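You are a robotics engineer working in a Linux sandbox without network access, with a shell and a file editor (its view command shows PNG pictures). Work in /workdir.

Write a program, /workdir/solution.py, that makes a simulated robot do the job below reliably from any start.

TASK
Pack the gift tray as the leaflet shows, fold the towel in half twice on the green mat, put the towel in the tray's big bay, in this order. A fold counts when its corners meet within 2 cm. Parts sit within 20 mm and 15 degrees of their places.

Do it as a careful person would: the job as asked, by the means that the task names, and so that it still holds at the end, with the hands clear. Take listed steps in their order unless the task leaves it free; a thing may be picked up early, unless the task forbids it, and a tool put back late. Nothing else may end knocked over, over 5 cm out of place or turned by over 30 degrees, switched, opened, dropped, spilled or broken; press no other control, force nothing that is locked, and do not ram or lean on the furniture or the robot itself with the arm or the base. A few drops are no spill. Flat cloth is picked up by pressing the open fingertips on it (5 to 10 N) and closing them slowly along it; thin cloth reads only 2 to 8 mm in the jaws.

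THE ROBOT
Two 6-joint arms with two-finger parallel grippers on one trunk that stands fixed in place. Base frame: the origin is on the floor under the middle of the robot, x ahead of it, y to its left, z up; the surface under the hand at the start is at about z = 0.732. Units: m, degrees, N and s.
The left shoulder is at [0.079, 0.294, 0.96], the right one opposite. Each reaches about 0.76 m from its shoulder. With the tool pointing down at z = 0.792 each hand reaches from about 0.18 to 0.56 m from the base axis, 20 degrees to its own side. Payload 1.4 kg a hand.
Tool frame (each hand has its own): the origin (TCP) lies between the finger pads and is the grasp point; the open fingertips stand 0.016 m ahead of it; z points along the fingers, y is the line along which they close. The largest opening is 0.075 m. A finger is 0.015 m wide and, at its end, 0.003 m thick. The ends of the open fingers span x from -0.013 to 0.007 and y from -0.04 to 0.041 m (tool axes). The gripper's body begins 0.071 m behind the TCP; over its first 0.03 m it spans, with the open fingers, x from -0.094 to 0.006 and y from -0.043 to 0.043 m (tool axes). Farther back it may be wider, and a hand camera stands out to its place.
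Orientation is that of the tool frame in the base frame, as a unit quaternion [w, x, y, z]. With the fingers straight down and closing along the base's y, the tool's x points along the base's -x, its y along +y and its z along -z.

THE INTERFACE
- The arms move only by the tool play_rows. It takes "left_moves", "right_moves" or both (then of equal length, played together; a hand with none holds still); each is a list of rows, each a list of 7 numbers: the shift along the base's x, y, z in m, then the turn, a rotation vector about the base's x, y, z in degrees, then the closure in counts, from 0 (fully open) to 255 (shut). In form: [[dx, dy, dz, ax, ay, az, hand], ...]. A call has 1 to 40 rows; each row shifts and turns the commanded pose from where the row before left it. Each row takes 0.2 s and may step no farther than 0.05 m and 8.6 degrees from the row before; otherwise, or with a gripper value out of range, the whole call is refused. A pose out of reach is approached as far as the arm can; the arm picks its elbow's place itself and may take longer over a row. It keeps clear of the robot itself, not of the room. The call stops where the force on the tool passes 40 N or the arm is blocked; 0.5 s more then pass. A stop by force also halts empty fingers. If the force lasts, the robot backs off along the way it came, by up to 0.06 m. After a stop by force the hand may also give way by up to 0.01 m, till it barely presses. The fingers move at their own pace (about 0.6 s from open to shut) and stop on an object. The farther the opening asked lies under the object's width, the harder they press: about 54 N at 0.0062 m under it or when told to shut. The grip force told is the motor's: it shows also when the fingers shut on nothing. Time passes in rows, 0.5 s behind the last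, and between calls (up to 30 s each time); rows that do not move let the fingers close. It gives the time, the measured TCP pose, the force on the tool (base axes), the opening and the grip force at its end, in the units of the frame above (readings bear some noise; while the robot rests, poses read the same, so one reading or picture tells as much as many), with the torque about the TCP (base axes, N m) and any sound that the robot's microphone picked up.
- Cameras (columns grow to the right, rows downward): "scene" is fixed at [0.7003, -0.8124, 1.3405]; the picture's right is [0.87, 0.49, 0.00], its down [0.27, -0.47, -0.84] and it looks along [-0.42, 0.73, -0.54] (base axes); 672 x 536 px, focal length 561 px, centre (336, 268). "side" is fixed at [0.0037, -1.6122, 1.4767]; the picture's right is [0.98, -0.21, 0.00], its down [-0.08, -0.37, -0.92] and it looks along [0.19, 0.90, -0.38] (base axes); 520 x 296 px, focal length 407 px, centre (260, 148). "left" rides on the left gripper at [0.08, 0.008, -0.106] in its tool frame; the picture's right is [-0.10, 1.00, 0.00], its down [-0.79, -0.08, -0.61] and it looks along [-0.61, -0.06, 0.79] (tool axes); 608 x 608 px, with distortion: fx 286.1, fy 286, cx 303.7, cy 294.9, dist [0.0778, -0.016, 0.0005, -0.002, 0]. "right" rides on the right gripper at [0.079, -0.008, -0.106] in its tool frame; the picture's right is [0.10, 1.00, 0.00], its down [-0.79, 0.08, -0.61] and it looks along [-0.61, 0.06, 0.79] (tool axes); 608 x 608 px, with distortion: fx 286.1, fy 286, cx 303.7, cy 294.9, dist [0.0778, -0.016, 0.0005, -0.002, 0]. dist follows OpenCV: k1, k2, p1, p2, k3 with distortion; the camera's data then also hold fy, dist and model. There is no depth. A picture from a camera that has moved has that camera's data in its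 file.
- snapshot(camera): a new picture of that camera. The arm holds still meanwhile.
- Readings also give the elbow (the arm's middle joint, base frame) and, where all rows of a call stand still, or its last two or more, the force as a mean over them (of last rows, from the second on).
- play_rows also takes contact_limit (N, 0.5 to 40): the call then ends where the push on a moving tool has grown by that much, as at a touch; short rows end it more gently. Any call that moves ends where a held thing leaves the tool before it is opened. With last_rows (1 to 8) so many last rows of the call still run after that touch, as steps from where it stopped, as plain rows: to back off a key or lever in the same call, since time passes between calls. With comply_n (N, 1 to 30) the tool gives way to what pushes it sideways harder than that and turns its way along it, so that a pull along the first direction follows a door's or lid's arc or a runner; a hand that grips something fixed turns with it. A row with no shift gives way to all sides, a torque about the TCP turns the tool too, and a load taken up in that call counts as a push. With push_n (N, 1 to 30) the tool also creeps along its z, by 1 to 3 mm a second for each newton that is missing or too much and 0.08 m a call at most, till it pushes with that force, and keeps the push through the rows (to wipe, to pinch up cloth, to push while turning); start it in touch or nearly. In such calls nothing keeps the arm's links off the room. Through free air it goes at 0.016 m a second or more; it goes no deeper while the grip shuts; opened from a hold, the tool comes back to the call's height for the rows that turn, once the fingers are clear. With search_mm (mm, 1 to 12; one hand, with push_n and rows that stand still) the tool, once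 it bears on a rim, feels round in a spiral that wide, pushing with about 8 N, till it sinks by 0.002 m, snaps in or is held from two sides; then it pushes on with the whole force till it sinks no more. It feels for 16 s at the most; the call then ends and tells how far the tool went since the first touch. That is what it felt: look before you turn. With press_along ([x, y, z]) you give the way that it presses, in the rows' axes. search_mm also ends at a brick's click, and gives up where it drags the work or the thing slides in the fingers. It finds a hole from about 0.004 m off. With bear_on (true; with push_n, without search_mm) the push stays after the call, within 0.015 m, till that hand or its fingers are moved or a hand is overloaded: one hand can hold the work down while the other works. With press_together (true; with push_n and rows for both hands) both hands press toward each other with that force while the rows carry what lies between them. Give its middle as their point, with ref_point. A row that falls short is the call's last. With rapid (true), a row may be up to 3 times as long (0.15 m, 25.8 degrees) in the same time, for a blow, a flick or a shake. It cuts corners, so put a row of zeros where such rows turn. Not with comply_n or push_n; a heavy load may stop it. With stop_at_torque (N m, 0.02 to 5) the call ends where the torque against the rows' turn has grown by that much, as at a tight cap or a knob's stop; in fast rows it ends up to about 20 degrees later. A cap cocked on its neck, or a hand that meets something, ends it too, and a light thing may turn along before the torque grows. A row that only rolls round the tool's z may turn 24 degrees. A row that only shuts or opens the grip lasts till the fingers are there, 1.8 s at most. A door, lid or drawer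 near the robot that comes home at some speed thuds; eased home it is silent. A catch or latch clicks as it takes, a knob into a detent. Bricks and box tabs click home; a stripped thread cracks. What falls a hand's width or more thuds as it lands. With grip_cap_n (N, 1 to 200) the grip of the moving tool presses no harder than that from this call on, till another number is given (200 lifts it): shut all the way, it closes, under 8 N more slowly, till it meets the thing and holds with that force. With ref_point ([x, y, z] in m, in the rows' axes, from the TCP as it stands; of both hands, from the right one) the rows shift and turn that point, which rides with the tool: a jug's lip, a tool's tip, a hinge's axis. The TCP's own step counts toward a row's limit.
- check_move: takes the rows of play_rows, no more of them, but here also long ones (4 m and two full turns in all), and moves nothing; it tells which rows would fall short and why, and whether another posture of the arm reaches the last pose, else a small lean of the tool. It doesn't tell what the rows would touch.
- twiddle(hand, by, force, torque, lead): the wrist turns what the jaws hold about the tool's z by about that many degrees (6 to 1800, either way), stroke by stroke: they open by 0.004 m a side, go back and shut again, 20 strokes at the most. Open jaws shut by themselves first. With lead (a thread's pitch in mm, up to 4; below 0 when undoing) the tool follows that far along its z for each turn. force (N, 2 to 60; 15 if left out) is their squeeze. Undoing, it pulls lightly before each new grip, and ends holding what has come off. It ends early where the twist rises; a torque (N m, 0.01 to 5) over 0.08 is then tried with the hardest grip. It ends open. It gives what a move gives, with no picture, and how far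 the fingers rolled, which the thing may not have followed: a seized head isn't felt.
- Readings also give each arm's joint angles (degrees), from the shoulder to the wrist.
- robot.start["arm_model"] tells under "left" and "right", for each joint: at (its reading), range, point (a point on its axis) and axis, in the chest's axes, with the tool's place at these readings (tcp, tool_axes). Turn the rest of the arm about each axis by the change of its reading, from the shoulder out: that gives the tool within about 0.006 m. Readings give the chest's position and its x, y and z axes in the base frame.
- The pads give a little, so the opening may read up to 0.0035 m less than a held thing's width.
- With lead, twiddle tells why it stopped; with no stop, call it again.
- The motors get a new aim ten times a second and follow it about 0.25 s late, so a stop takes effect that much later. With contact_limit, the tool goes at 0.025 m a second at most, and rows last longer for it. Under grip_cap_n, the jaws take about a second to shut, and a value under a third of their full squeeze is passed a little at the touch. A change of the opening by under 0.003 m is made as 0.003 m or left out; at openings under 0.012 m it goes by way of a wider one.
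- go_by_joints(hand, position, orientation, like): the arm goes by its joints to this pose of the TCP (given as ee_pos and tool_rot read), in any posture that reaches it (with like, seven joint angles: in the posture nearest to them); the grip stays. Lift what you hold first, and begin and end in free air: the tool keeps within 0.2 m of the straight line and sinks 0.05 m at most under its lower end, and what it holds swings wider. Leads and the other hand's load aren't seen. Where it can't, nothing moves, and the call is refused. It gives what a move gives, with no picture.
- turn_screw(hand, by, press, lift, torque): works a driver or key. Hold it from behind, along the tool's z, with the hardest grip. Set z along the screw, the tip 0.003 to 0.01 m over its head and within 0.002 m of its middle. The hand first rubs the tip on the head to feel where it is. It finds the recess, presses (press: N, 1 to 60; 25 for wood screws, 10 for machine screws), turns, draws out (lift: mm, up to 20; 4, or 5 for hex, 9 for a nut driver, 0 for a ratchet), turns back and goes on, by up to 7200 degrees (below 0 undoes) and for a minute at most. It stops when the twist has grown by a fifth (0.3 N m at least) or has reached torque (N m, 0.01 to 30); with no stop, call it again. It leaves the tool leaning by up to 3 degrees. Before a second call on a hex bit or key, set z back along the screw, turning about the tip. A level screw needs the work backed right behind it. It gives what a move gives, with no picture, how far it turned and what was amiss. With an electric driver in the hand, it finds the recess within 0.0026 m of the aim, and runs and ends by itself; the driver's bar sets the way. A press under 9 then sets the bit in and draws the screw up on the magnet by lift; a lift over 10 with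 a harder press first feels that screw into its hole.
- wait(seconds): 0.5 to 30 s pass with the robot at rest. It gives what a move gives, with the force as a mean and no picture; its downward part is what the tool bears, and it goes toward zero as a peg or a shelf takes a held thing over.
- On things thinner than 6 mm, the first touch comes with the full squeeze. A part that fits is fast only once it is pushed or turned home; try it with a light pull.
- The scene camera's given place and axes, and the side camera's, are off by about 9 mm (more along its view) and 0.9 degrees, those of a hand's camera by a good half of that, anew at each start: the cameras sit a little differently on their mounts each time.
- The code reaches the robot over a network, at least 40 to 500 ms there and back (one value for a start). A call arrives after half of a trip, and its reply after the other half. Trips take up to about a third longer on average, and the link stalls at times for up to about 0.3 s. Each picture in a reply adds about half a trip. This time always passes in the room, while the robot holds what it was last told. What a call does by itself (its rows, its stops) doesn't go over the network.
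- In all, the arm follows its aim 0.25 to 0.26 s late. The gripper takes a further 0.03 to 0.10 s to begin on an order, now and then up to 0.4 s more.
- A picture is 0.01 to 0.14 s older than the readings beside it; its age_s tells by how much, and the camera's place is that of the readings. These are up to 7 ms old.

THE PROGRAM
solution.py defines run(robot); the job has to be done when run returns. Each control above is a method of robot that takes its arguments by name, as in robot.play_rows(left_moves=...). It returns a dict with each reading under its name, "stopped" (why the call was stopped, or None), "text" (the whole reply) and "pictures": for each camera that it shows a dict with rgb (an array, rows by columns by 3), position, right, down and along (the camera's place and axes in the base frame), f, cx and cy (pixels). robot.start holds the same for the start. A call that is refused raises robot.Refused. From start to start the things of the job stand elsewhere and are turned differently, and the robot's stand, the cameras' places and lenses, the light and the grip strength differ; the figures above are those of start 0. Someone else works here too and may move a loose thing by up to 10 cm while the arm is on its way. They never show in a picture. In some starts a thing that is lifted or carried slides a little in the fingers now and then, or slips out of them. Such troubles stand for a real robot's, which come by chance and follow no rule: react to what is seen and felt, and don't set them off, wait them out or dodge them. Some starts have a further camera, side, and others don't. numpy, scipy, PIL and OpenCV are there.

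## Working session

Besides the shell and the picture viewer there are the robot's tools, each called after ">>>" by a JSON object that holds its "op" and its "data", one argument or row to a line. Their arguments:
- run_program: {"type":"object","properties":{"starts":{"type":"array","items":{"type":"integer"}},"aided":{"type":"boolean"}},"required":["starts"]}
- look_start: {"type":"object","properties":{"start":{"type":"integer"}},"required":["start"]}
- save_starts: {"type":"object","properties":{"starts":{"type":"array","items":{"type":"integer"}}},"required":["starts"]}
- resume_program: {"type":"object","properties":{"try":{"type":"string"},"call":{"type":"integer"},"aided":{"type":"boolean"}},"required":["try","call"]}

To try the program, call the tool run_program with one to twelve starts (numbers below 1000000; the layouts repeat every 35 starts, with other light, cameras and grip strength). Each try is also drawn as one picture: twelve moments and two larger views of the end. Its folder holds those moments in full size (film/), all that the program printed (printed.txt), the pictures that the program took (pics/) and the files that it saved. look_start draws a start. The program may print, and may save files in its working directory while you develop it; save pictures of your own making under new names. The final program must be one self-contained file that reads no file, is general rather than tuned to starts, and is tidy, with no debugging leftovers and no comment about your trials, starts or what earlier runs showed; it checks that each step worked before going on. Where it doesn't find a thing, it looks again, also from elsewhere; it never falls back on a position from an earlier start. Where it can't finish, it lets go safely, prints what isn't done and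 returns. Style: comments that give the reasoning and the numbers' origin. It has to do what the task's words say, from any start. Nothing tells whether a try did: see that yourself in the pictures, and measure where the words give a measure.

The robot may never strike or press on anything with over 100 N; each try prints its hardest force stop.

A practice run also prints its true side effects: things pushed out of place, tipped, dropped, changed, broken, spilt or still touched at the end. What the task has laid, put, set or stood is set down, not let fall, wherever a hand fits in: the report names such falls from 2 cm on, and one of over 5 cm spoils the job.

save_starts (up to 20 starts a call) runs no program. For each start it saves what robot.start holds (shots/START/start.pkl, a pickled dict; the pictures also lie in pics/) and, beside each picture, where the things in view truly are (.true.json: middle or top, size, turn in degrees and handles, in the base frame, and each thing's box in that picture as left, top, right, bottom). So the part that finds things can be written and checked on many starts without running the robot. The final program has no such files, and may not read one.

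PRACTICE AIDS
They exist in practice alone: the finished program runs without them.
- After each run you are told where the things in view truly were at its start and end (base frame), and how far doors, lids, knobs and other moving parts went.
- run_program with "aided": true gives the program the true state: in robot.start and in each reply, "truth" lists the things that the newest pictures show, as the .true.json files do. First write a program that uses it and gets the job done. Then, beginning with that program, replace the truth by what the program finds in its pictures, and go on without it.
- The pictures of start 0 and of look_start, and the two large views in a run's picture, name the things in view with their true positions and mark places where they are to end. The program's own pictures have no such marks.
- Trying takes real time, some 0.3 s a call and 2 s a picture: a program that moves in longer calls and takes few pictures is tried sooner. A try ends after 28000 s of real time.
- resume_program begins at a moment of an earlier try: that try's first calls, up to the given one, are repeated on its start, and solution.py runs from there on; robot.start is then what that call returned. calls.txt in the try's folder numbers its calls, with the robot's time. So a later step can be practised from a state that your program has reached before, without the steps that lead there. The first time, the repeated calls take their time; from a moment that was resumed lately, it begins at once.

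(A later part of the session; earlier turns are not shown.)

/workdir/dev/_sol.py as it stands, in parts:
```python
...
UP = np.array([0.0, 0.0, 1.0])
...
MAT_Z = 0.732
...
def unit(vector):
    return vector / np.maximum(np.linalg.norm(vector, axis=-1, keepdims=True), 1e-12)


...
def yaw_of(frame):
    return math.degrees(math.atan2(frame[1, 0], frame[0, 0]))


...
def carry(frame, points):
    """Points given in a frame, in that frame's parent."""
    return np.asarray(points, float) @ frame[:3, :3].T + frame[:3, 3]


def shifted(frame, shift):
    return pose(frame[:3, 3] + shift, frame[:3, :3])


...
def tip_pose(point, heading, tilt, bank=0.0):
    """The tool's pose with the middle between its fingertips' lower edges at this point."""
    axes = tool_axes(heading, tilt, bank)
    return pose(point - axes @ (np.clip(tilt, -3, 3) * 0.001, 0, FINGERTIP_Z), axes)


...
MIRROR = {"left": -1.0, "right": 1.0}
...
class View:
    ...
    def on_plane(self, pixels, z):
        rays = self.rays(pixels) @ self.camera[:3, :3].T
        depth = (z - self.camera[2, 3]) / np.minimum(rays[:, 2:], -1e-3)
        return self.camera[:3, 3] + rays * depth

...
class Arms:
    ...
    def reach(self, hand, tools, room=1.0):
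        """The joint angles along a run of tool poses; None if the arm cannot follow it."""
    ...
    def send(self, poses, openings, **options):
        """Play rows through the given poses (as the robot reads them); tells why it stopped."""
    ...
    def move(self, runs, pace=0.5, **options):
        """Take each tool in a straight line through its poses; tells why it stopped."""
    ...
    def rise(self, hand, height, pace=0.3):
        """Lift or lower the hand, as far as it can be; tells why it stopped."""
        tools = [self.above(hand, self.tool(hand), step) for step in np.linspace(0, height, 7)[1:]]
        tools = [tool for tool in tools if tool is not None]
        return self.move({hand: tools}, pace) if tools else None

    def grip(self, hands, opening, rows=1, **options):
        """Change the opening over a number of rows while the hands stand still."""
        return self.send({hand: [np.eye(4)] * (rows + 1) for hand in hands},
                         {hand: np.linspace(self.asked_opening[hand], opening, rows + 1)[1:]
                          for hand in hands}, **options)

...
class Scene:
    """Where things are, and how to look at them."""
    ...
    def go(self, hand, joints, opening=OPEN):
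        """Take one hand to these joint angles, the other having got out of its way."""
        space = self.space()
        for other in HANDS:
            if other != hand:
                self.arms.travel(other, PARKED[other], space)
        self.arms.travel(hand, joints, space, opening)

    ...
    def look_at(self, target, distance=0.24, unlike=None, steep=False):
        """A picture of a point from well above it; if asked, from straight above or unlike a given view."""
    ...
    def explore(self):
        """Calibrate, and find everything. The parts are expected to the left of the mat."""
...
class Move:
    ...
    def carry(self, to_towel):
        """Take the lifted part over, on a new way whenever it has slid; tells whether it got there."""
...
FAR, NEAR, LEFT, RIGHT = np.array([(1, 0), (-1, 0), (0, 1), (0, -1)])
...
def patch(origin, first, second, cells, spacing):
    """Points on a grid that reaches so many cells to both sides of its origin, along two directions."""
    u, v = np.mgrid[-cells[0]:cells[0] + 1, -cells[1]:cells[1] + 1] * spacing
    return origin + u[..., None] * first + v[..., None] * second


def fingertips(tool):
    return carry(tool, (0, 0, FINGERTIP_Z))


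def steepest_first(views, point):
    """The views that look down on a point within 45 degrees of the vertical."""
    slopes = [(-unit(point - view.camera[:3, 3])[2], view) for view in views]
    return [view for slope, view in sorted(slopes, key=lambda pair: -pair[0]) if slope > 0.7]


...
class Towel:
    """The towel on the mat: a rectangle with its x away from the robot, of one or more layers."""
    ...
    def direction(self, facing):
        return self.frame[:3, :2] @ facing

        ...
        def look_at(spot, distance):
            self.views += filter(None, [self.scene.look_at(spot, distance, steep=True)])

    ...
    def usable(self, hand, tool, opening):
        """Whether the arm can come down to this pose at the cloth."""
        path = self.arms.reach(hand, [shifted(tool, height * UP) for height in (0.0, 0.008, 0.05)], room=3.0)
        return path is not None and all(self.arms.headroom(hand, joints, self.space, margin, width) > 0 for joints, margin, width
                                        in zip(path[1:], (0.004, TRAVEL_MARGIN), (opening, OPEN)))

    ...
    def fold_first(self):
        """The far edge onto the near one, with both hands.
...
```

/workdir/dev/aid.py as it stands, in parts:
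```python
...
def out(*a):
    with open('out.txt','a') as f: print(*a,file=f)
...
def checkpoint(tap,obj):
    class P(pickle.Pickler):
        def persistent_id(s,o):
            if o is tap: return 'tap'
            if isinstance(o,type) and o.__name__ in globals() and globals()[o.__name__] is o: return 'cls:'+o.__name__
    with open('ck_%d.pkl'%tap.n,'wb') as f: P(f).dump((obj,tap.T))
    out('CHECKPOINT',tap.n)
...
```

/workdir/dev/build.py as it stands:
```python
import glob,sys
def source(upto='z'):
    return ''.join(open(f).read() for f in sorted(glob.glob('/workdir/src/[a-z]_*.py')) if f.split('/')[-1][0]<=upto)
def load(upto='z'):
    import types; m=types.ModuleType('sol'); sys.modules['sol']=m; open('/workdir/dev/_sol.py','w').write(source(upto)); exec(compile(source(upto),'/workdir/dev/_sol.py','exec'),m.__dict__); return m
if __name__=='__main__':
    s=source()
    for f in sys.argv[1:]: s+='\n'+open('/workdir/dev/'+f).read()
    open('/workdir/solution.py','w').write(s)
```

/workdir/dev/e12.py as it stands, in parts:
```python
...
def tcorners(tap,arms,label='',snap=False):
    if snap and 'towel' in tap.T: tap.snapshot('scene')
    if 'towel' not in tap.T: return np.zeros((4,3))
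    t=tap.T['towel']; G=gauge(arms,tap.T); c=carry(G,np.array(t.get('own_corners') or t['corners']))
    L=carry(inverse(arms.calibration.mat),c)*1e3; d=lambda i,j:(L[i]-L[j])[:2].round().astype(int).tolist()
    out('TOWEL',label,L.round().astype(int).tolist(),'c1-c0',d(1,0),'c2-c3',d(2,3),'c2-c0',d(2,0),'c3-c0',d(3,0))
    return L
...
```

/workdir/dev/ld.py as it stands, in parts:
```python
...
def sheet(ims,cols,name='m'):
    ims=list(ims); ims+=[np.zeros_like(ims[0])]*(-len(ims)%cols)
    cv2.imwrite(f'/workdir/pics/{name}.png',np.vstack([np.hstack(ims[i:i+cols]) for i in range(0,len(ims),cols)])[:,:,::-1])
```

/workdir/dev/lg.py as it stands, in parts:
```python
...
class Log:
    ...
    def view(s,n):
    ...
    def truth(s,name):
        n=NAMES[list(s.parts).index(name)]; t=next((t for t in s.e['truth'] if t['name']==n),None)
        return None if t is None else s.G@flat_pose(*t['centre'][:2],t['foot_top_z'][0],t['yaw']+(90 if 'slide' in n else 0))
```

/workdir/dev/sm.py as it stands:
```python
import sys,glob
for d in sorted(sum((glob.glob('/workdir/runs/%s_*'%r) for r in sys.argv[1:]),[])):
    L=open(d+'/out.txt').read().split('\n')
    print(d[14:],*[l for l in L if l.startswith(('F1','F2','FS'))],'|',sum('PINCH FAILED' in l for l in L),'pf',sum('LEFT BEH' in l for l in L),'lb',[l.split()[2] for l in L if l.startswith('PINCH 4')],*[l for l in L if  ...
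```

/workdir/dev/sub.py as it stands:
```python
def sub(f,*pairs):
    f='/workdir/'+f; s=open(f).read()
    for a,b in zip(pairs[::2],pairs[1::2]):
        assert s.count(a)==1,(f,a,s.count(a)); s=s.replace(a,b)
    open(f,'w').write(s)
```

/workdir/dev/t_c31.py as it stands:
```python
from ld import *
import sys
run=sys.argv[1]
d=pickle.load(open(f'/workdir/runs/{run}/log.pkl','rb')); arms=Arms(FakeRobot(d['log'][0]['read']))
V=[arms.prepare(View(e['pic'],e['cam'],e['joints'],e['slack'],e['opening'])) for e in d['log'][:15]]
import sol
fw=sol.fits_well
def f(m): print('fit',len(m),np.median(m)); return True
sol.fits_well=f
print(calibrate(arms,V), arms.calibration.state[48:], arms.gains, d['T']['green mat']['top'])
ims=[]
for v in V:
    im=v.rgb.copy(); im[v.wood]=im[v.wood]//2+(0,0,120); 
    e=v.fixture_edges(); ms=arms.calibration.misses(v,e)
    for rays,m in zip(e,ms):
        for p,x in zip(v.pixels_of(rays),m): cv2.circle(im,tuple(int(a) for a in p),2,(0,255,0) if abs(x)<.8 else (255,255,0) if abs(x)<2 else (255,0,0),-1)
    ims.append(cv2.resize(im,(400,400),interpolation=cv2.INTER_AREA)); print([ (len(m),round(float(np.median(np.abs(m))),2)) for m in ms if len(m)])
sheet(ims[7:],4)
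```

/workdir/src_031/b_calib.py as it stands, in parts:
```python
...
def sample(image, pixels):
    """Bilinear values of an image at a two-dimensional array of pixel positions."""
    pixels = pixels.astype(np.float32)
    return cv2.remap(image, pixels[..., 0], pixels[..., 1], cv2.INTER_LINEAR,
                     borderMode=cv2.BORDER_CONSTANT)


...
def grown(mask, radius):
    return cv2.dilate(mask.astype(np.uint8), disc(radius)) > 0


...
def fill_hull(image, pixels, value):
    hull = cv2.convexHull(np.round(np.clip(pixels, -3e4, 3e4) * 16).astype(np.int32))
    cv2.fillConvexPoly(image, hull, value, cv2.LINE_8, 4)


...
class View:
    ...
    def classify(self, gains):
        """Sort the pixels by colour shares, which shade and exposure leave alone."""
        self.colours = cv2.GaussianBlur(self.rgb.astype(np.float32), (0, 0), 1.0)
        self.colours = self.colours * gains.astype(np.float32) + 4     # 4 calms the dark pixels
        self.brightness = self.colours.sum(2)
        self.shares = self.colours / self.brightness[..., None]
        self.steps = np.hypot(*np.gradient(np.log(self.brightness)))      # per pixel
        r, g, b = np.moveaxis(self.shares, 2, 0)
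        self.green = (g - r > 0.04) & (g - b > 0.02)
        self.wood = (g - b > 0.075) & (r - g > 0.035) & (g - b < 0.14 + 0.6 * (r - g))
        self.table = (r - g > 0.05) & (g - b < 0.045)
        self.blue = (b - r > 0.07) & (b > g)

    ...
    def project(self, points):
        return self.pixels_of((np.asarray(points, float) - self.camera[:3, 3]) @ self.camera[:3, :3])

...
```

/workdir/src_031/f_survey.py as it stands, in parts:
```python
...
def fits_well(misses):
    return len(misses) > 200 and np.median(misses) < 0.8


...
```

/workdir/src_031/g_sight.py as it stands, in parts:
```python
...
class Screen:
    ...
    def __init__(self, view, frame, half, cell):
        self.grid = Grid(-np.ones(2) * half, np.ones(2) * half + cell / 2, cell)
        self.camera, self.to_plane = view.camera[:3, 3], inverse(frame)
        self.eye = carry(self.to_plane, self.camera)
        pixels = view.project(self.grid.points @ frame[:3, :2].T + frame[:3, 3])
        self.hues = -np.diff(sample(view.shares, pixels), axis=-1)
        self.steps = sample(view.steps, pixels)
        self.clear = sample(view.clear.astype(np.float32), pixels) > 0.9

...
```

View /workdir/pics/m.png

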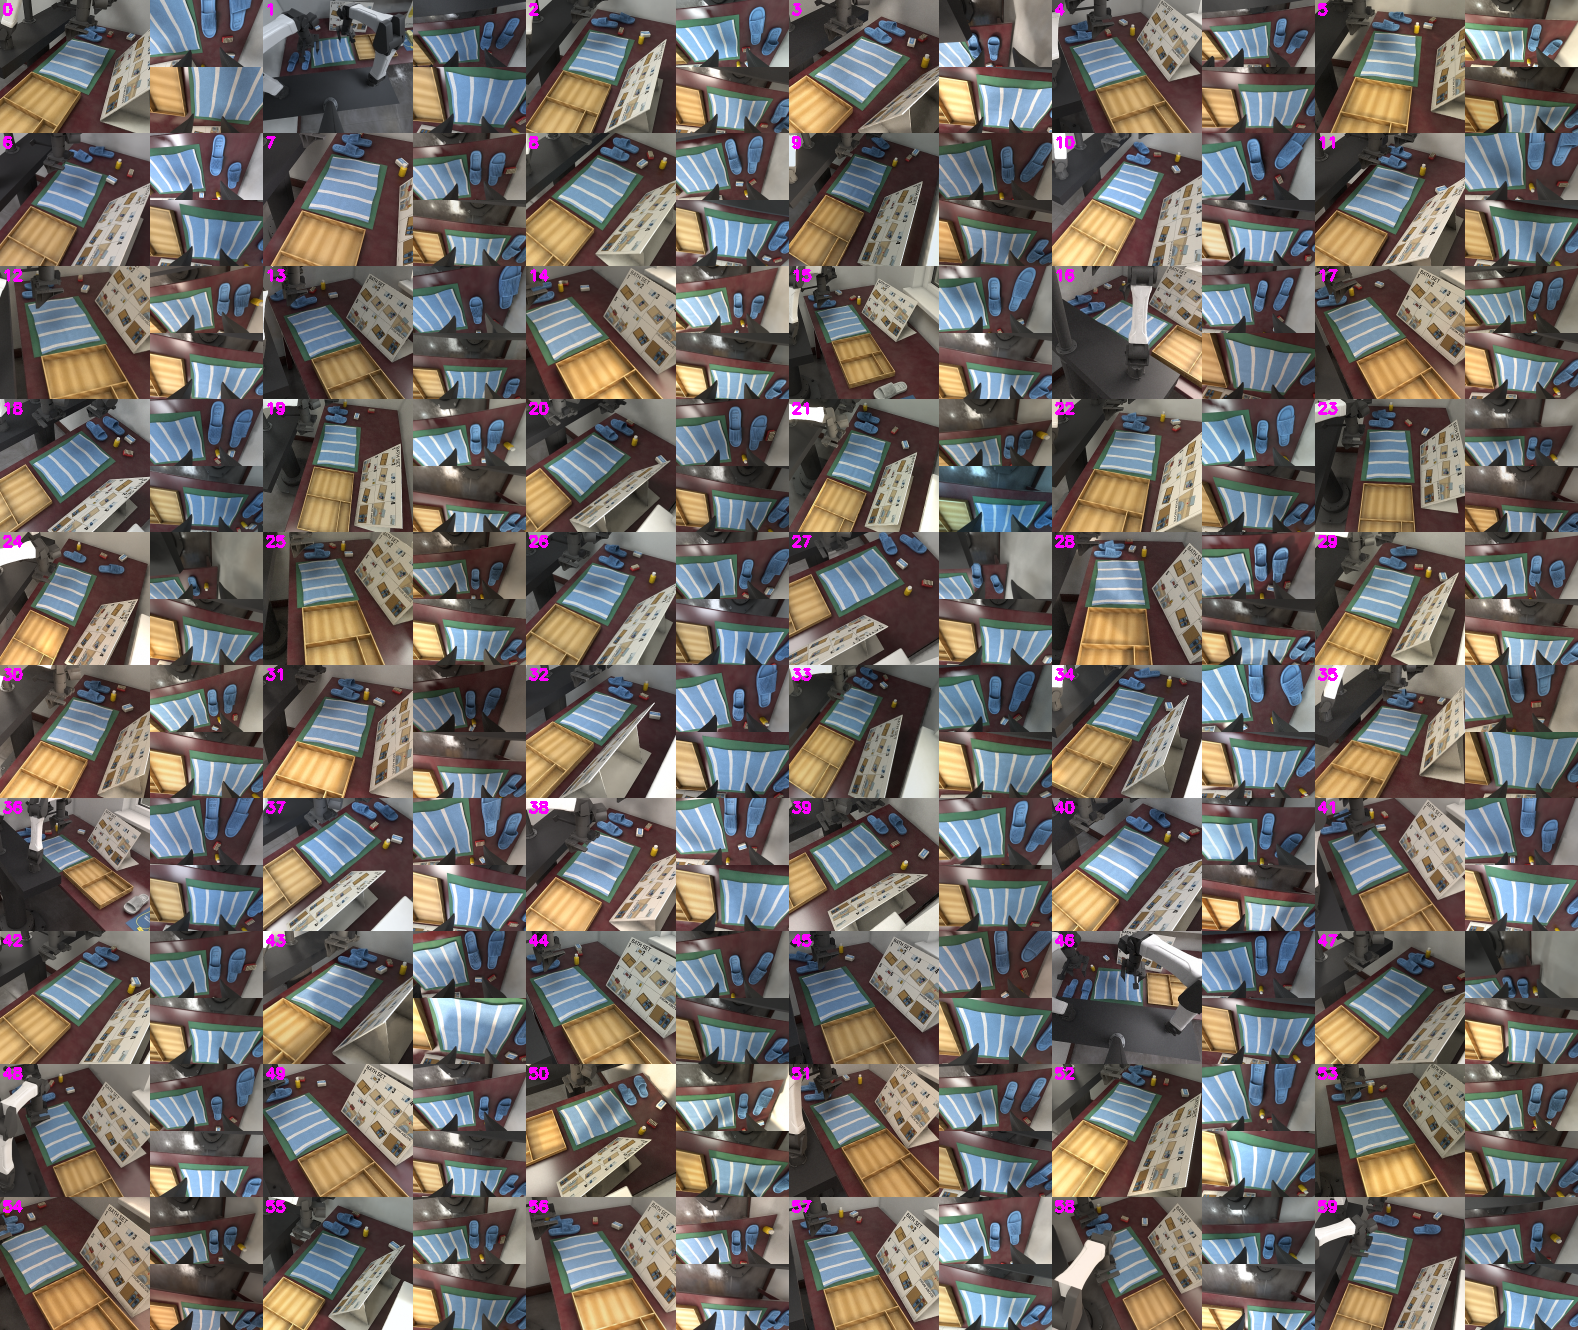

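```bash
cd /workdir/dev; cat sub.py; python3 - <<'E'
from sub import sub
sub('src/b_calib.py','''        self.colours = cv2.GaussianBlur(self.rgb.astype(np.float32), (0, 0), 1.0)
        self.colours = self.colours * gains.astype(np.float32) + 4     # 4 calms the dark pixels
''','''        smooth = cv2.GaussianBlur(self.rgb.astype(np.float32), (0, 0), 1.0)
        colours, burnt = smooth * gains.astype(np.float32) + 4, smooth > 245     # 4 calms the dark pixels
        self.colours = np.where(burnt, colours.max(2, keepdims=True), colours)      # white stays white
''','''        self.wood = (g - b > 0.075) & (r - g > 0.035) & (g - b < 0.14 + 0.6 * (r - g))
''','''        self.cream = burnt[..., 0] & (g - b > 0.025) & (g - b < 0.1)      # wood in strong light, or soap
        self.wood = self.cream | (g - b > 0.075) & (r - g > 0.035) & (g - b < 0.14 + 0.6 * (r - g))
''')
sub('src/g_sight.py','''sample(view.clear.astype(np.float32), pixels) > 0.9''','''sample(np.float32(view.clear & ~view.cream), pixels) > 0.9''')
E
python3 t_c31.py 032_start31
```

```text
def sub(f,*pairs):
    f='/workdir/'+f; s=open(f).read()
    for a,b in zip(pairs[::2],pairs[1::2]):
        assert s.count(a)==1,(f,a,s.count(a)); s=s.replace(a,b)
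    open(f,'w').write(s)
fit 2059 0.1710164717414263
fit 1037 0.40494994668899154
True [ 448.3215   -8.9236    0.5061  452.197  -434.4494    0.448 ] {'left': array([1.4488, 1.52  , 1.5983]), 'right': array([0.9069, 0.9559, 0.978 ])} [0.445, -0.015, 0.732]
[(96, 0.13)]
[(152, 0.17)]
[(82, 0.14), (45, 1.5)]
[(150, 0.18), (50, 1.66)]
[(241, 0.15), (39, 1.76)]
[(128, 0.22), (80, 2.15)]
[(103, 0.29)]
[(168, 0.15)]
[(155, 0.26), (106, 0.4)]
[(173, 0.23)]
[(247, 0.12), (105, 0.11)]
[(80, 0.38), (118, 0.3)]
[(193, 0.21)]
[(103, 0.15), (208, 0.37)]
[(181, 0.12), (93, 1.35)]
```

View /workdir/pics/m.png

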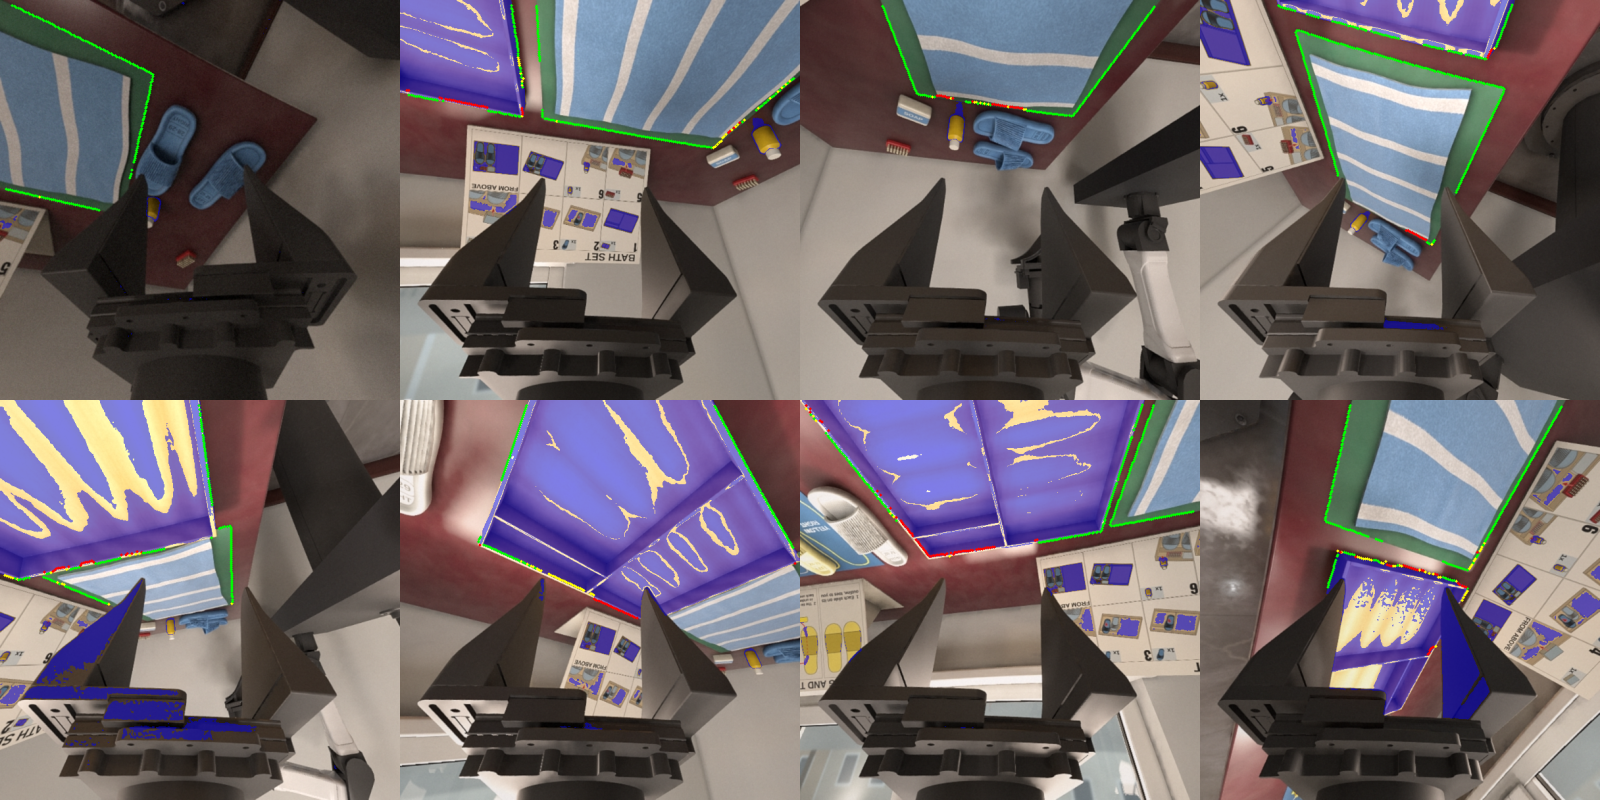

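```bash
cd /workdir/dev; python3 - <<'E'
from sub import sub
sub('src/b_calib.py','''        self.cream = burnt[..., 0] & (g - b > 0.025) & (g - b < 0.1)      # wood in strong light, or soap
        self.wood = self.cream | (g - b > 0.075) & (r - g > 0.035) & (g - b < 0.14 + 0.6 * (r - g))
''','''        wood = (g - b > 0.075) & (r - g > 0.035) & (g - b < 0.14 + 0.6 * (r - g))
        # With its red burnt out, wood turns cream, and then cannot be told from the soap.
        self.cream = grown(self.rgb[..., 0] > 240, 1) & (g - b > 0.025) & (g - b < 0.16) & ~wood
        self.wood = wood | self.cream
''')
sub('src/f_survey.py','np.median(misses) < 0.8','np.median(misses) < 1.2')
E
python3 t_c31.py 032_start31 | head -3
cat > t_l2.py <<'E'
from ld import *
from lg import *
import glob
# how much of the soap counts as cream in the logged pictures
for f in sorted(glob.glob('/workdir/runs/03[12]_*/log.pkl')):
    run=f.split('/')[-2]
    try: L=Log(run)
    except Exception as e: continue
    fr=[]
    for e in L.L:
        if e.get('part')=='soap':
            v=L.view(e['n']); F=L.truth('soap')
            if F is None: continue
            m=np.zeros(v.clear.shape,np.uint8); fill_hull(m,v.project(carry(F,L.parts['soap'].corners)),1); m=(m>0)&v.clear
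            fr.append(int(100*v.cream[m].mean()) if m.any() else -1)
    print(run,fr)
E
python3 t_l2.py
```

```text
fit 2059 0.1686482548807152
fit 1089 0.23127624381956796
True [ 447.6428   -8.8693    0.3963  451.0872 -434.4411    0.3499] {'left': array([1.4488, 1.52  , 1.5983]), 'right': array([0.9069, 0.9559, 0.978 ])} [0.445, -0.015, 0.732]
031_start10 []
031_start14 [0, 0, 0, 0, 0, 3, 0, 0, 0, 10]
031_start15 [8, 0, 0, 0, 0, 0, 0, 5, 0, 0, 16, 10]
031_start16 [0, 0, 0, 0, 0, 0, 0, 5, 0, 0, 0, 0, 0]
031_start17 [0, 0, 0, 0, 1, 5, 1, 0, 10, 7]
031_start19 [0, 0, 0, 0, 4, 2, 0, 0, 0, 0]
031_start20 [1, 0, 0, 0, 8, 0, 0, 0, 0, 0]
031_start21 [0, 0, 0, 0, 0, 0, 0, 0, 0, 0, 0, 0]
031_start23 [0, 0, 0, 0, 0, 0, 0, 0, 0, 0, 0, 0, 0, 0]
032_start10 [1, 0, 0, 0, 0, 13, 0, 0, 3, 3]
032_start21 [0, 0, 0, 0, 0, 0, 0, 0, 0, 0, 0]
032_start22 [0, 0, 0, 0, 5, 6, 2, 5, 0, 0]
032_start25 [0, 0, 0, 0, 1, 15, 2, 0, 0, 9]
032_start27 [9, 3, 0, 0, 0, 9, 0, 0, 0, 5]
032_start28 [0, 0, 0, 0, 0, 11, 0, 0, 3, 0]
032_start29 [0, 0, 0, 0, 0, 0, 0, 0, 5, 7, 2, 0, 11]
032_start30 [15, 0, 0, 0, 0, 9, 5, 0, 4, 12]
032_start32 [0, 0, 0, 1, 1, 0, 0, 0, 0, 3]
```

```bash
cd /workdir/dev; cat > t_n1.py <<'E'
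from lg import *
import sys,glob
layers=int(sys.argv[1]); ims=[]
for run in sys.argv[2:]:
    L=Log(run); k=[i for i,e in enumerate(L.L) if e.get('towel',(0,))[0]==layers][0]
    fr,half=L.L[k]['towel'][1:]; j=k
    vs=[]
    for i in range(k,k-4,-1):
        if L.L[i]['opening']<.06: break
        vs.append(L.view(L.L[i]['n']))
    t=[t for t in L.L[k]['truth'] if t['name']=='towel'][0]; C=carry(L.G,np.array(t['own_corners']))
    for which in (((-1,-1),(-1,1)) if layers==2 else ((-1,-1),)):
        c=carry(fr,np.r_[np.array(which)*half,.008 if layers==2 else .015]); 
        for v in (steepest_first(vs,c)+vs)[:1 if layers==2 else 2]:
            P=patch(c-fr[:3,:2]@which*.02,-fr[:3,0],-fr[:3,1],(130,130),.0004)
            im=sample(v.rgb,v.project(P)).copy()
            for n,q in enumerate(C):
                w=v.on_plane(v.project(q),c[2])[0]; u=((w-P[0,0])@-fr[:3,:2]/.0004)[::-1]
                cv2.circle(im,tuple(int(x) for x in u),2,[(255,0,0),(255,255,0),(255,0,255),(0,255,0)][n],-1)
            cv2.putText(im,run[-2:]+' %.0f'%np.degrees(np.arccos(-unit(c-v.camera[:3,3])[2])),(2,14),0,.5,(255,0,255),1); ims.append(im)
sheet(ims,6)
E
python3 t_n1.py 2 032_start{10,21,22,25,27,28,29,30,32} 031_start{14,15,16}
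```

```text
(no output)
```

View /workdir/pics/m.png

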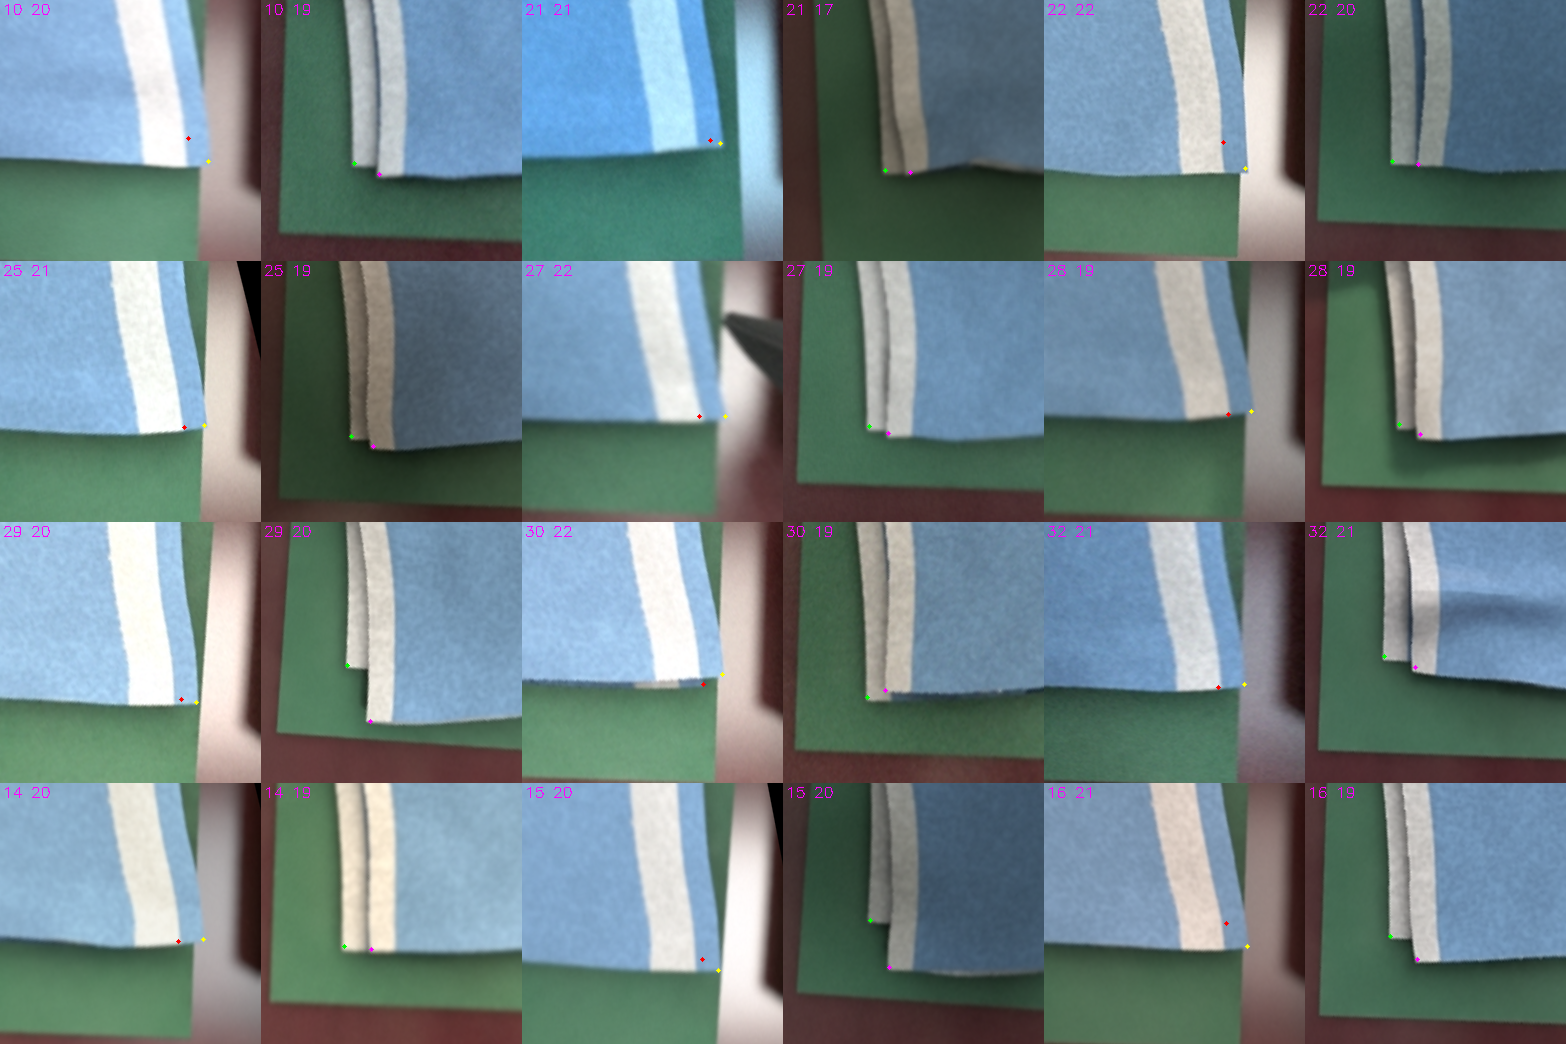

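```bash
cd /workdir; cat src/a_geom.py; cat src/d_space.py; python3 dev/sm.py 031 030 029 028 027| cut -c1-150
```

```text
"""Pack the bath-set gift tray, fold the towel twice and lay it in the tray's big bay.

The readings put a hand up to some degrees off, so the program first calibrates both arms and
their cameras on the mat and the tray, and then plans in true coordinates (m, degrees).
"""
import collections
import contextlib
import copy
import functools
import itertools
import math

import cv2
import numpy as np
from scipy import ndimage, spatial

HANDS = ("left", "right")
UP = np.array([0.0, 0.0, 1.0])

# Sizes of the things of the job. Heights are above the floor.
TABLE_Z = 0.730
MAT_Z = 0.732
MAT_HALF = np.array([0.160, 0.210])
TRAY_HALF = np.array([0.135, 0.185])
TRAY_TOP_Z = 0.766
TRAY_FLOOR_Z = 0.735


class Trouble(Exception):
    """A step of the job could not be done."""


# ---------------------------------------------------------------------------------------------
# Poses and kinematics
# ---------------------------------------------------------------------------------------------

def rotation(vector):
    return cv2.Rodrigues(np.radians(np.asarray(vector, float)))[0]


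def rotation_vector(matrix):
    return np.degrees(cv2.Rodrigues(np.ascontiguousarray(matrix))[0].ravel())


def rot_x(angle):
    c, s = math.cos(math.radians(angle)), math.sin(math.radians(angle))
    return np.array([[1, 0, 0], [0, c, -s], [0, s, c]])


def rot_y(angle):
    c, s = math.cos(math.radians(angle)), math.sin(math.radians(angle))
    return np.array([[c, 0, s], [0, 1, 0], [-s, 0, c]])


def rot_z(angle):
    c, s = math.cos(math.radians(angle)), math.sin(math.radians(angle))
    return np.array([[c, -s, 0], [s, c, 0], [0, 0, 1]])


def wrap(angle, period=360.0):
    return (angle + period / 2) % period - period / 2


def unit(vector):
    return vector / np.maximum(np.linalg.norm(vector, axis=-1, keepdims=True), 1e-12)


def pose(position, axes=None):
    result = np.eye(4)
    result[:3, 3] = position
    if axes is not None:
        result[:3, :3] = axes
    return result


def flat_pose(x, y, z, yaw):
    return pose((x, y, z), rot_z(yaw))


def yaw_of(frame):
    return math.degrees(math.atan2(frame[1, 0], frame[0, 0]))


def inverse(frame):
    return pose(-frame[:3, :3].T @ frame[:3, 3], frame[:3, :3].T)


def carry(frame, points):
    """Points given in a frame, in that frame's parent."""
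    return np.asarray(points, float) @ frame[:3, :3].T + frame[:3, 3]


def shifted(frame, shift):
    return pose(frame[:3, 3] + shift, frame[:3, :3])


def blend(a, b, share):
    turn = rotation(share * rotation_vector(b[:3, :3] @ a[:3, :3].T))
    return pose(a[:3, 3] + share * (b[:3, 3] - a[:3, 3]), turn @ a[:3, :3])


def gap(a, b):
    """Distance and angle between two poses."""
    return (np.linalg.norm(b[:3, 3] - a[:3, 3]),
            np.linalg.norm(rotation_vector(b[:3, :3] @ a[:3, :3].T)))


def box_corners(low, high):
    return np.array(list(itertools.product(*zip(low, high))), float)


def box_surface(low, high, spacing):
    """Points on the faces of a box."""
    lines = [np.linspace(a, b, 2 + int((b - a) / spacing)) for a, b in zip(low, high)]
    points = np.stack(np.meshgrid(*lines, indexing="ij"), -1).reshape(-1, 3)
    return points[(np.isclose(points, low) | np.isclose(points, high)).any(1)]


def tool_axes(heading, tilt, bank=0.0):
    """Fingers down, the camera looking towards `heading`, the fingers tilted that way by `tilt`.

    Without bank the closing line stays level, so both fingertips are equally high.
    """
    return rot_z(heading) @ rot_y(-tilt) @ rot_x(bank) @ np.diag([-1.0, 1.0, -1.0])


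def tip_pose(point, heading, tilt, bank=0.0):
    """The tool's pose with the middle between its fingertips' lower edges at this point."""
    axes = tool_axes(heading, tilt, bank)
    return pose(point - axes @ (np.clip(tilt, -3, 3) * 0.001, 0, FINGERTIP_Z), axes)


# Link lengths and joint ranges as arm_model gives them (its locked third joint is left out).
SHOULDER_OFFSET, UPPER_ARM, FOREARM, WRIST_LINK = 0.020, 0.2640, 0.2522, 0.0740
FOREARM_BEND = 13.75
TCP_FROM_WRIST = np.array([0.0437, 0.0, 0.1663])
JOINT_RANGE = np.array([[-148, 173], [-88, 118], [2, 175], [-88, 88], [2, 178], [-118, 118]], float)
MIRROR = {"left": -1.0, "right": 1.0}
ARM_BASE = {"left": np.array([0.06, 0.30, 0.96]), "right": np.array([0.06, -0.30, 0.96])}


def arm_chain(hand, joints):
    """The tool's pose, a point on each joint's axis, and each joint's axis."""
    side = MIRROR[hand]
    plane = rot_z(side * joints[0])
    shoulder = ARM_BASE[hand] + plane[:, 0] * SHOULDER_OFFSET
    elbow = shoulder + plane @ rot_y(joints[1])[:, 2] * UPPER_ARM
    pitch = elbow + plane @ rot_y(joints[1] + joints[2] - FOREARM_BEND)[:, 2] * FOREARM
    link = plane @ rot_y(joints[1] + joints[2] + joints[3])
    wrist = pitch + link[:, 2] * WRIST_LINK
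    axes = link @ rot_x(side * (joints[4] - 90)) @ rot_z(side * joints[5])
    across = plane[:, 1]
    return (pose(wrist + axes @ TCP_FROM_WRIST, axes),
            np.array([ARM_BASE[hand], shoulder, elbow, pitch, wrist, wrist]),
            np.array([side * UP, across, across, across, side * link[:, 0], side * axes[:, 2]]))


def solve_arm(hand, tools):
    """The joint angles (elbow up) for one tool pose or an array of them; NaN where too far away."""
    side = MIRROR[hand]
    x, y, z = np.moveaxis(tools[..., :3, 3] - tools[..., :3, :3] @ TCP_FROM_WRIST - ARM_BASE[hand], -1, 0)
    bearing = np.arctan2(y, x)
    # The tool's axes as seen in the arm's own upright plane.
    c, s = np.cos(bearing)[..., None], np.sin(bearing)[..., None]
    ahead = c * tools[..., 0, :3] + s * tools[..., 1, :3]
    aside = c * tools[..., 1, :3] - s * tools[..., 0, :3]
    pitch = np.arctan2(ahead[..., 2], tools[..., 2, 2]) % (2 * np.pi)
    swing = -np.arcsin(np.clip(aside[..., 2], -1, 1))
    roll = np.arctan2(aside[..., 0], aside[..., 1])
    out = np.hypot(x, y) - SHOULDER_OFFSET - WRIST_LINK * np.sin(pitch)
    up = z - WRIST_LINK * np.cos(pitch)
    cosine = (out ** 2 + up ** 2 - UPPER_ARM ** 2 - FOREARM ** 2) / (2 * UPPER_ARM * FOREARM)
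    bend = np.arccos(np.where(np.abs(cosine) <= 1, cosine, np.nan))
    shoulder = np.arctan2(out, up) - np.arctan2(FOREARM * np.sin(bend), UPPER_ARM + FOREARM * cosine)
    elbow = bend + math.radians(FOREARM_BEND)
    return np.degrees(np.stack([side * bearing, shoulder, elbow, pitch - shoulder - elbow,
                                np.pi / 2 + side * swing, side * roll], -1))


def joint_room(joints):
    """Degrees to the nearest joint limit.

    An elbow within 16 degrees of straight counts as one: there the arm swings and misreads forces.
    """
    room = np.minimum(joints - JOINT_RANGE[:, 0], JOINT_RANGE[:, 1] - joints).min(-1)
    return np.nan_to_num(np.minimum(room, joints[..., 2] - FOREARM_BEND - 16), nan=-180.0)


def gravity_torques(tool, points, axes):
    """Rough torque of the arm's own weight about each joint (N m), from masses of a light arm."""
    masses = np.array([1.2, 0.5, 0.6, 0.4, 0.4, 0.7])
    places = np.array([(points[1] + points[2]) / 2, points[2], (points[2] + points[3]) / 2,
                       points[3], points[4], points[4] + tool[:3, :3] @ (0.01, 0.0, 0.07)])
    beyond = np.arange(6) >= np.array([0, 0, 2, 4, 5, 5])[:, None]
    lever = (beyond * masses) @ places - (beyond @ masses)[:, None] * points
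    return 9.81 * (lever[:, 0] * axes[:, 1] - lever[:, 1] * axes[:, 0])


# One finger, seen from the side and from the camera (tool axes, stereo from two openings):
# for each z, the x of its flaring far edge and its thickness. Its near edge is straight.
FINGER_NEAR_X = 0.0055
FINGERTIP_Z = 0.016
FINGER_Z = np.array([16, 10, 2, -4, -9, -14, -20, -26, -34, -42, -49, -55, -60]) * 1e-3
FINGER_FAR_X = np.array([-6, -10.5, -18.5, -24, -28.5, -33.5, -38, -44, -53, -64, -77, -90, -92]) * 1e-3
FINGER_THICKNESS = np.array([3.2, 3.9, 5.3, 6.4, 7.3, 8.6, 10.3, 12.8, 16.3, 19.0, 21.8, 23.6, 24]) * 1e-3
FINGER_PAD = 0.001      # the visible inner face lies this far behind the opening that is read
OPEN = 0.075


def finger_points(opening, side):
    """Corners of one finger's cross-sections: (section, corner, xyz), outer corners first."""
    inner = np.full_like(FINGER_Z, side * (opening / 2 + FINGER_PAD))
    outer = side * (opening / 2 + FINGER_THICKNESS)
    near = np.full_like(FINGER_Z, FINGER_NEAR_X)
    return np.stack([np.c_[near, outer, FINGER_Z], np.c_[FINGER_FAR_X, outer, FINGER_Z],
                     np.c_[FINGER_FAR_X, inner, FINGER_Z], np.c_[near, inner, FINGER_Z]], axis=1)


# ---------------------------------------------------------------------------------------------
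# Free space
# ---------------------------------------------------------------------------------------------

# The gripper's body and its camera (tool axes), each with 3 mm to spare.
GRIPPER_POINTS = np.vstack([box_surface((-0.097, -0.046, -0.104), (0.009, 0.046, -0.055), 0.018),
                            box_surface((0.065, -0.026, -0.131), (0.105, 0.026, -0.093), 0.014)])
# The wrist's motors and the links are 34 mm in radius at most; balls of 44 mm stand in for them.
LINK_BALL = 0.044 * unit(box_surface((-1, -1, -1), (1, 1, 1), 1.5))


@functools.lru_cache(maxsize=None)
def hand_points(opening):
    """Points on the fingers and the gripper, in the tool frame."""
    levels = np.arange(FINGERTIP_Z, -0.072, -0.003)
    points = [GRIPPER_POINTS]
    for side in (-1, 1):
        corners = finger_points(opening, side).reshape(len(FINGER_Z), -1)
        corners = np.array([np.interp(-levels, -FINGER_Z, column) for column in corners.T])
        corners = corners.T.reshape(-1, 4, 3)
        points += [corners.reshape(-1, 3), corners[::2, :2].mean(1), corners[::2, 2:].mean(1)]
    return np.vstack(points)


def link_points(hand, joints):
    """Points around the forearm and the wrist."""
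    tool, points, axes = arm_chain(hand, joints)
    elbow, pitch, wrist = points[2:5]
    outward = -MIRROR[hand] * axes[4]       # the fifth joint's housing juts out this way
    centres = [elbow + (pitch - elbow) * share for share in (0, 0.25, 0.5, 0.75)]
    centres += [pitch + 0.012 * axes[3], pitch - 0.012 * axes[3], wrist,
                wrist + 0.04 * tool[:3, 2], wrist + 0.075 * outward]
    return (np.array(centres)[:, None] + LINK_BALL).reshape(-1, 3)


FINE_GRID = Grid((0.1, -0.8), (0.9, 0.75), 0.001)
# The platform on which the arms stand, and their feet, as far as the robot keeps clear of them.
ROBOT_SOLIDS = [box_corners((0.0, -0.43, 0.79), (0.165, 0.43, 0.85)),
                box_corners((0.0, 0.24, 0.85), (0.135, 0.36, 1.0)),
                box_corners((0.0, -0.36, 0.85), (0.135, -0.24, 1.0))]
# The tray's floor, its four walls and its two dividers (mm, from the middle of its floor).
TRAY_SOLIDS = [box_corners(low, high) * 1e-3 for low, high in (
    ((-135, -185, -5), (135, 185, 0)),
    ((-135, -185, 0), (-130, 185, 31)), ((130, -185, 0), (135, 185, 31)),
    ((-135, -185, 0), (135, -180, 31)), ((-135, 180, 0), (135, 185, 31)),
    ((-135, -4.5, 0), (135, 0, 31)), ((70, -185, 0), (74, 0, 31)))]
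# Another job's things, up to 62 mm high, lie from 5 cm to the right of the tray on.
NEIGHBOURS = box_corners((-0.2, -0.6, 0), (0.2, -0.235, 0.065))
TOWEL_HALF = np.array([0.131, 0.191])
TOWEL_Z = 0.7365


class Space:
    """The room as a map of heights, with convex solids standing in it."""

    def __init__(self, solids):
        self.heights = np.full(FINE_GRID.shape, TABLE_Z, np.float32)
        for corners in solids:
            low, high = FINE_GRID.index(corners.min(0)), FINE_GRID.index(corners.max(0))
            window = np.s_[low[0]:high[0] + 1, low[1]:high[1] + 1]
            cells = FINE_GRID.points[window]
            covered = np.zeros(cells.shape[:2], np.uint8)
            fill_hull(covered, (corners[:, :2] - cells[0, 0])[:, ::-1] / FINE_GRID.cell, 1)
            faces = spatial.ConvexHull(corners).equations
            faces = faces[faces[:, 2] > 0.1]
            tops = (-(cells @ faces[:, :2].T + faces[:, 3]) / faces[:, 2]).min(-1)
            self.heights[window] = np.maximum(self.heights[window], covered * tops)
        self.widened = {}

    def headroom(self, points, margin):
        """How far the lowest of the points stays above whatever is within `margin` of it."""
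        if margin not in self.widened:
            self.widened[margin] = cv2.dilate(self.heights, disc(round(margin / FINE_GRID.cell)))
        return (points[..., 2] - self.widened[margin][FINE_GRID.index(points)]).min()
027_start0 | 0 pf 0 lb ['[0.0118]']
027_start1 | 0 pf 0 lb ['[0.01]']
027_start12 | 0 pf 0 lb ['[0.0098]']
027_start18 | 0 pf 0 lb ['[0.0088]']
027_start2 | 0 pf 0 lb ['[0.0106]']
027_start21 | 0 pf 0 lb ['[0.0108]']
027_start23 | 0 pf 0 lb ['[0.009]']
027_start3 | 0 pf 0 lb ['[0.0109]']
027_start5 | 0 pf 0 lb ['[0.0096]']
027_start7 | 1 pf 1 lb ['[0.0087]']
028_start5 | 0 pf 0 lb ['[0.0084]']
029_start18 | 0 pf 0 lb ['[0.0083]']
030_start0 F1 [-5. -8.] [-15. -12.] F2 [[-4, -7], [-4, -16], [6, -4]] 16 | 0 pf 0 lb []
030_start1 | 0 pf 0 lb []
030_start11 F1 [-9. -5.] [-1. -9.] F2 [[-10, -2], [-10, -5], [-7, 1]] 11 | 2 pf 0 lb []
030_start12 F1 [-2. -8.] [  7. -12.] F2 [[-2, -6], [-6, -4], [-3, -5]] 7 | 0 pf 0 lb []
030_start18 | 0 pf 0 lb []
030_start19 | 0 pf 0 lb []
030_start2 | 0 pf 0 lb []
030_start26 F1 [-8. -8.] [ -1. -11.] F2 [[-9, -7], [-9, -6], [-5, -7]] 11 | 1 pf 0 lb []
030_start3 F1 [-5. -7.] [ -7. -12.] F2 [[-5, -5], [-12, -7], [-4, 2]] 14 | 0 pf 0 lb []
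030_start5 F1 [ 1. -9.] [ -4. -13.] F2 [[2, -7], [-3, -5], [3, -7]] 8 | 1 pf 0 lb []
030_start6 | 0 pf 0 lb []
030_start7 | 0 pf 0 lb []
031_start10 | 0 pf 0 lb [] RSS 388
031_start14 F1 [ 3. -7.] [  1. -12.] F2 [[2, -4], [4, -1], [4, 1]] 5 FS [[11, 6], [7, 11], [2, 3]] 13 | 0 pf 0 lb ['[0.0118]'] RSS 542
031_start15 F1 [-2. -4.] [-16. -11.] F2 [[-2, -3], [2, -9], [20, 0]] 22 FS [[8, 0], [11, 6], [5, 18]] 19 | 0 pf 0 lb ['[0.0113]'] RSS 865
031_start16 F1 [-8. -7.] [ -7. -13.] F2 [[-8, -4], [-10, -12], [-12, -3]] 16 FS [[2, -6], [8, -10], [-8, -16]] 18 | 1 pf 0 lb ['[0.0108]'] RSS 666
031_start17 F1 [ 0. -6.] [  0. -10.] F2 [[0, -4], [3, -8], [8, -2]] 9 FS [[7, 2], [12, 5], [4, -2]] 13 | 0 pf 0 lb ['[0.0112]'] RSS 769
031_start19 F1 [ 6. -5.] [-1. -8.] F2 [[5, -4], [8, -9], [10, -3]] 12 FS [[9, 7], [14, 11], [5, 5]] 18 | 0 pf 0 lb ['[0.0109]'] RSS 628
031_start20 F1 [ 1. -6.] [ -2. -12.] F2 [[1, -4], [1, -4], [6, -4]] 7 FS [[10, 5], [11, 5], [4, 2]] 12 | 0 pf 0 lb ['[0.012]'] RSS 712
031_start21 | 0 pf 0 lb [] RSS 395
031_start23 F1 [-0. -1.] [-10.  -6.] F2 [[-1, 2], [7, -4], [13, 8]] 15 FS [[3, -1], [11, 9], [-1, 11]] 14 | 0 pf 0 lb ['[0.0113]'] RSS 579
```

```bash
cd /workdir/dev; cat > e16.py <<'E'
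# strokes on the top layer after the first fold
import random,os
R=random.Random(os.urandom(8))
def stroke(T,hand,point,shift,mode,opening,force):
    arms=T.arms; sc=T.scene
    for heading,tilt in sorted(itertools.product((-90,90,0,-45,45),range(-12,40,4)),key=lambda a:abs(a[1]-8)+(0 if a[0]==90*MIRROR[hand] else 30)):
        tool=tip_pose(np.r_[point[:2],MAT_Z+.011],heading+yaw_of(T.frame),tilt)
        if T.usable(hand,tool,opening): break
    else: return out('UNUSABLE')
    sc.go(hand,arms.reach(hand,[shifted(tool,.04*UP)])[0],opening)
    for h in (.006,0.): arms.move({hand:[shifted(tool,h*UP)]},pace=.3)
    press=dict(push_n=force,press_along=[0,0,-1])
    if mode=='pos':
        press={}
        for _ in range(2): arms.move({hand:[shifted(tool,-force*.001*UP)]},pace=.3)
    else: arms.grip([hand],opening,rows=5,**press)
    a=fingertips(arms.tool(hand))
    if mode=='pinch':
        steps=np.r_[np.arange(opening-.004,.011,-.004),.006,0,0]; arms.send({hand:[np.eye(4)]*(len(steps)+1)},{hand:steps},**press); press={}
        for _ in range(2): arms.move({hand:[shifted(arms.tool(hand),(tool[2,3]+.004-arms.tool(hand)[2,3])*UP)]},pace=.3)
    w=arms.opening[hand]
    goal=shifted(arms.tool(hand),shift)
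    for _ in range(2):
        left=(goal-arms.tool(hand))[:3,3]*(1,1,0)
        if np.linalg.norm(left)>.003: arms.move({hand:[shifted(arms.tool(hand),left)]},pace=.1,**press)
    b=fingertips(arms.tool(hand)); F=arms.force[hand]
    if mode=='pinch': arms.grip([hand],opening+.005,rows=3)
    arms.rise(hand,.05,pace=.3)
    return 'hd%d t%d'%(heading,tilt),'z%.0f %.0f'%((a[2]-MAT_Z)*1e3,(b[2]-MAT_Z)*1e3),'F%.0f'%F[2],'w',w,'tip',((b-a)[:2]*1e3).round()
def experiment(tap,arms):
    sc=Scene(arms); sc.explore(); T=Towel(sc); T.fold_first(); checkpoint(tap,T)
    for k in range(8):
        hand=('left','right')[k//2%2]; i,j=(2,3) if hand=='left' else (1,0); along=LEFT if hand=='left' else RIGHT
        L0=tcorners(tap,arms); err=(L0[i]-L0[j])[:2]
        d=R.choice([np.array([-np.sign(err[0]+R.gauss(0,4)),0])]*3+[np.array([0,-np.sign(err[1]+5+R.gauss(0,4))])])*.012
        mode,opening,force=R.choice([('press',0.,2),('press',0.,4),('press',.03,2),('press',.03,4),('pos',0.,4),('pos',.03,4),('pos',.03,7),('pinch',.024,4)])
        ins=R.choice([(.025,.03),(.025,.03),(.05,.03)])
        p=carry(arms.calibration.mat,L0[i]*1e-3)+T.direction(ins[0]*FAR-ins[1]*along)
        r=stroke(T,hand,p,T.direction(d),mode,opening,force)
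        sc.look_at(carry(T.frame,np.r_[T.half*(NEAR+along)*.8,0]),.2,steep=True); tap.log[-1].update(stroke=(hand,T.frame,T.half))
        L1=tcorners(tap,arms); m=(L1-L0)[:,:2].round().astype(int)
        out('STROKE',hand,mode,opening,force,ins,'ask',d*1e3,*(r or ()),'top',m[i],'low',m[j],'others',m[3-i],m[3-j],'z',L1[i,2].round())
E
cd ..; python3 dev/build.py aid.py spy.py e12.py e16.py
```

```text
(no output)
```

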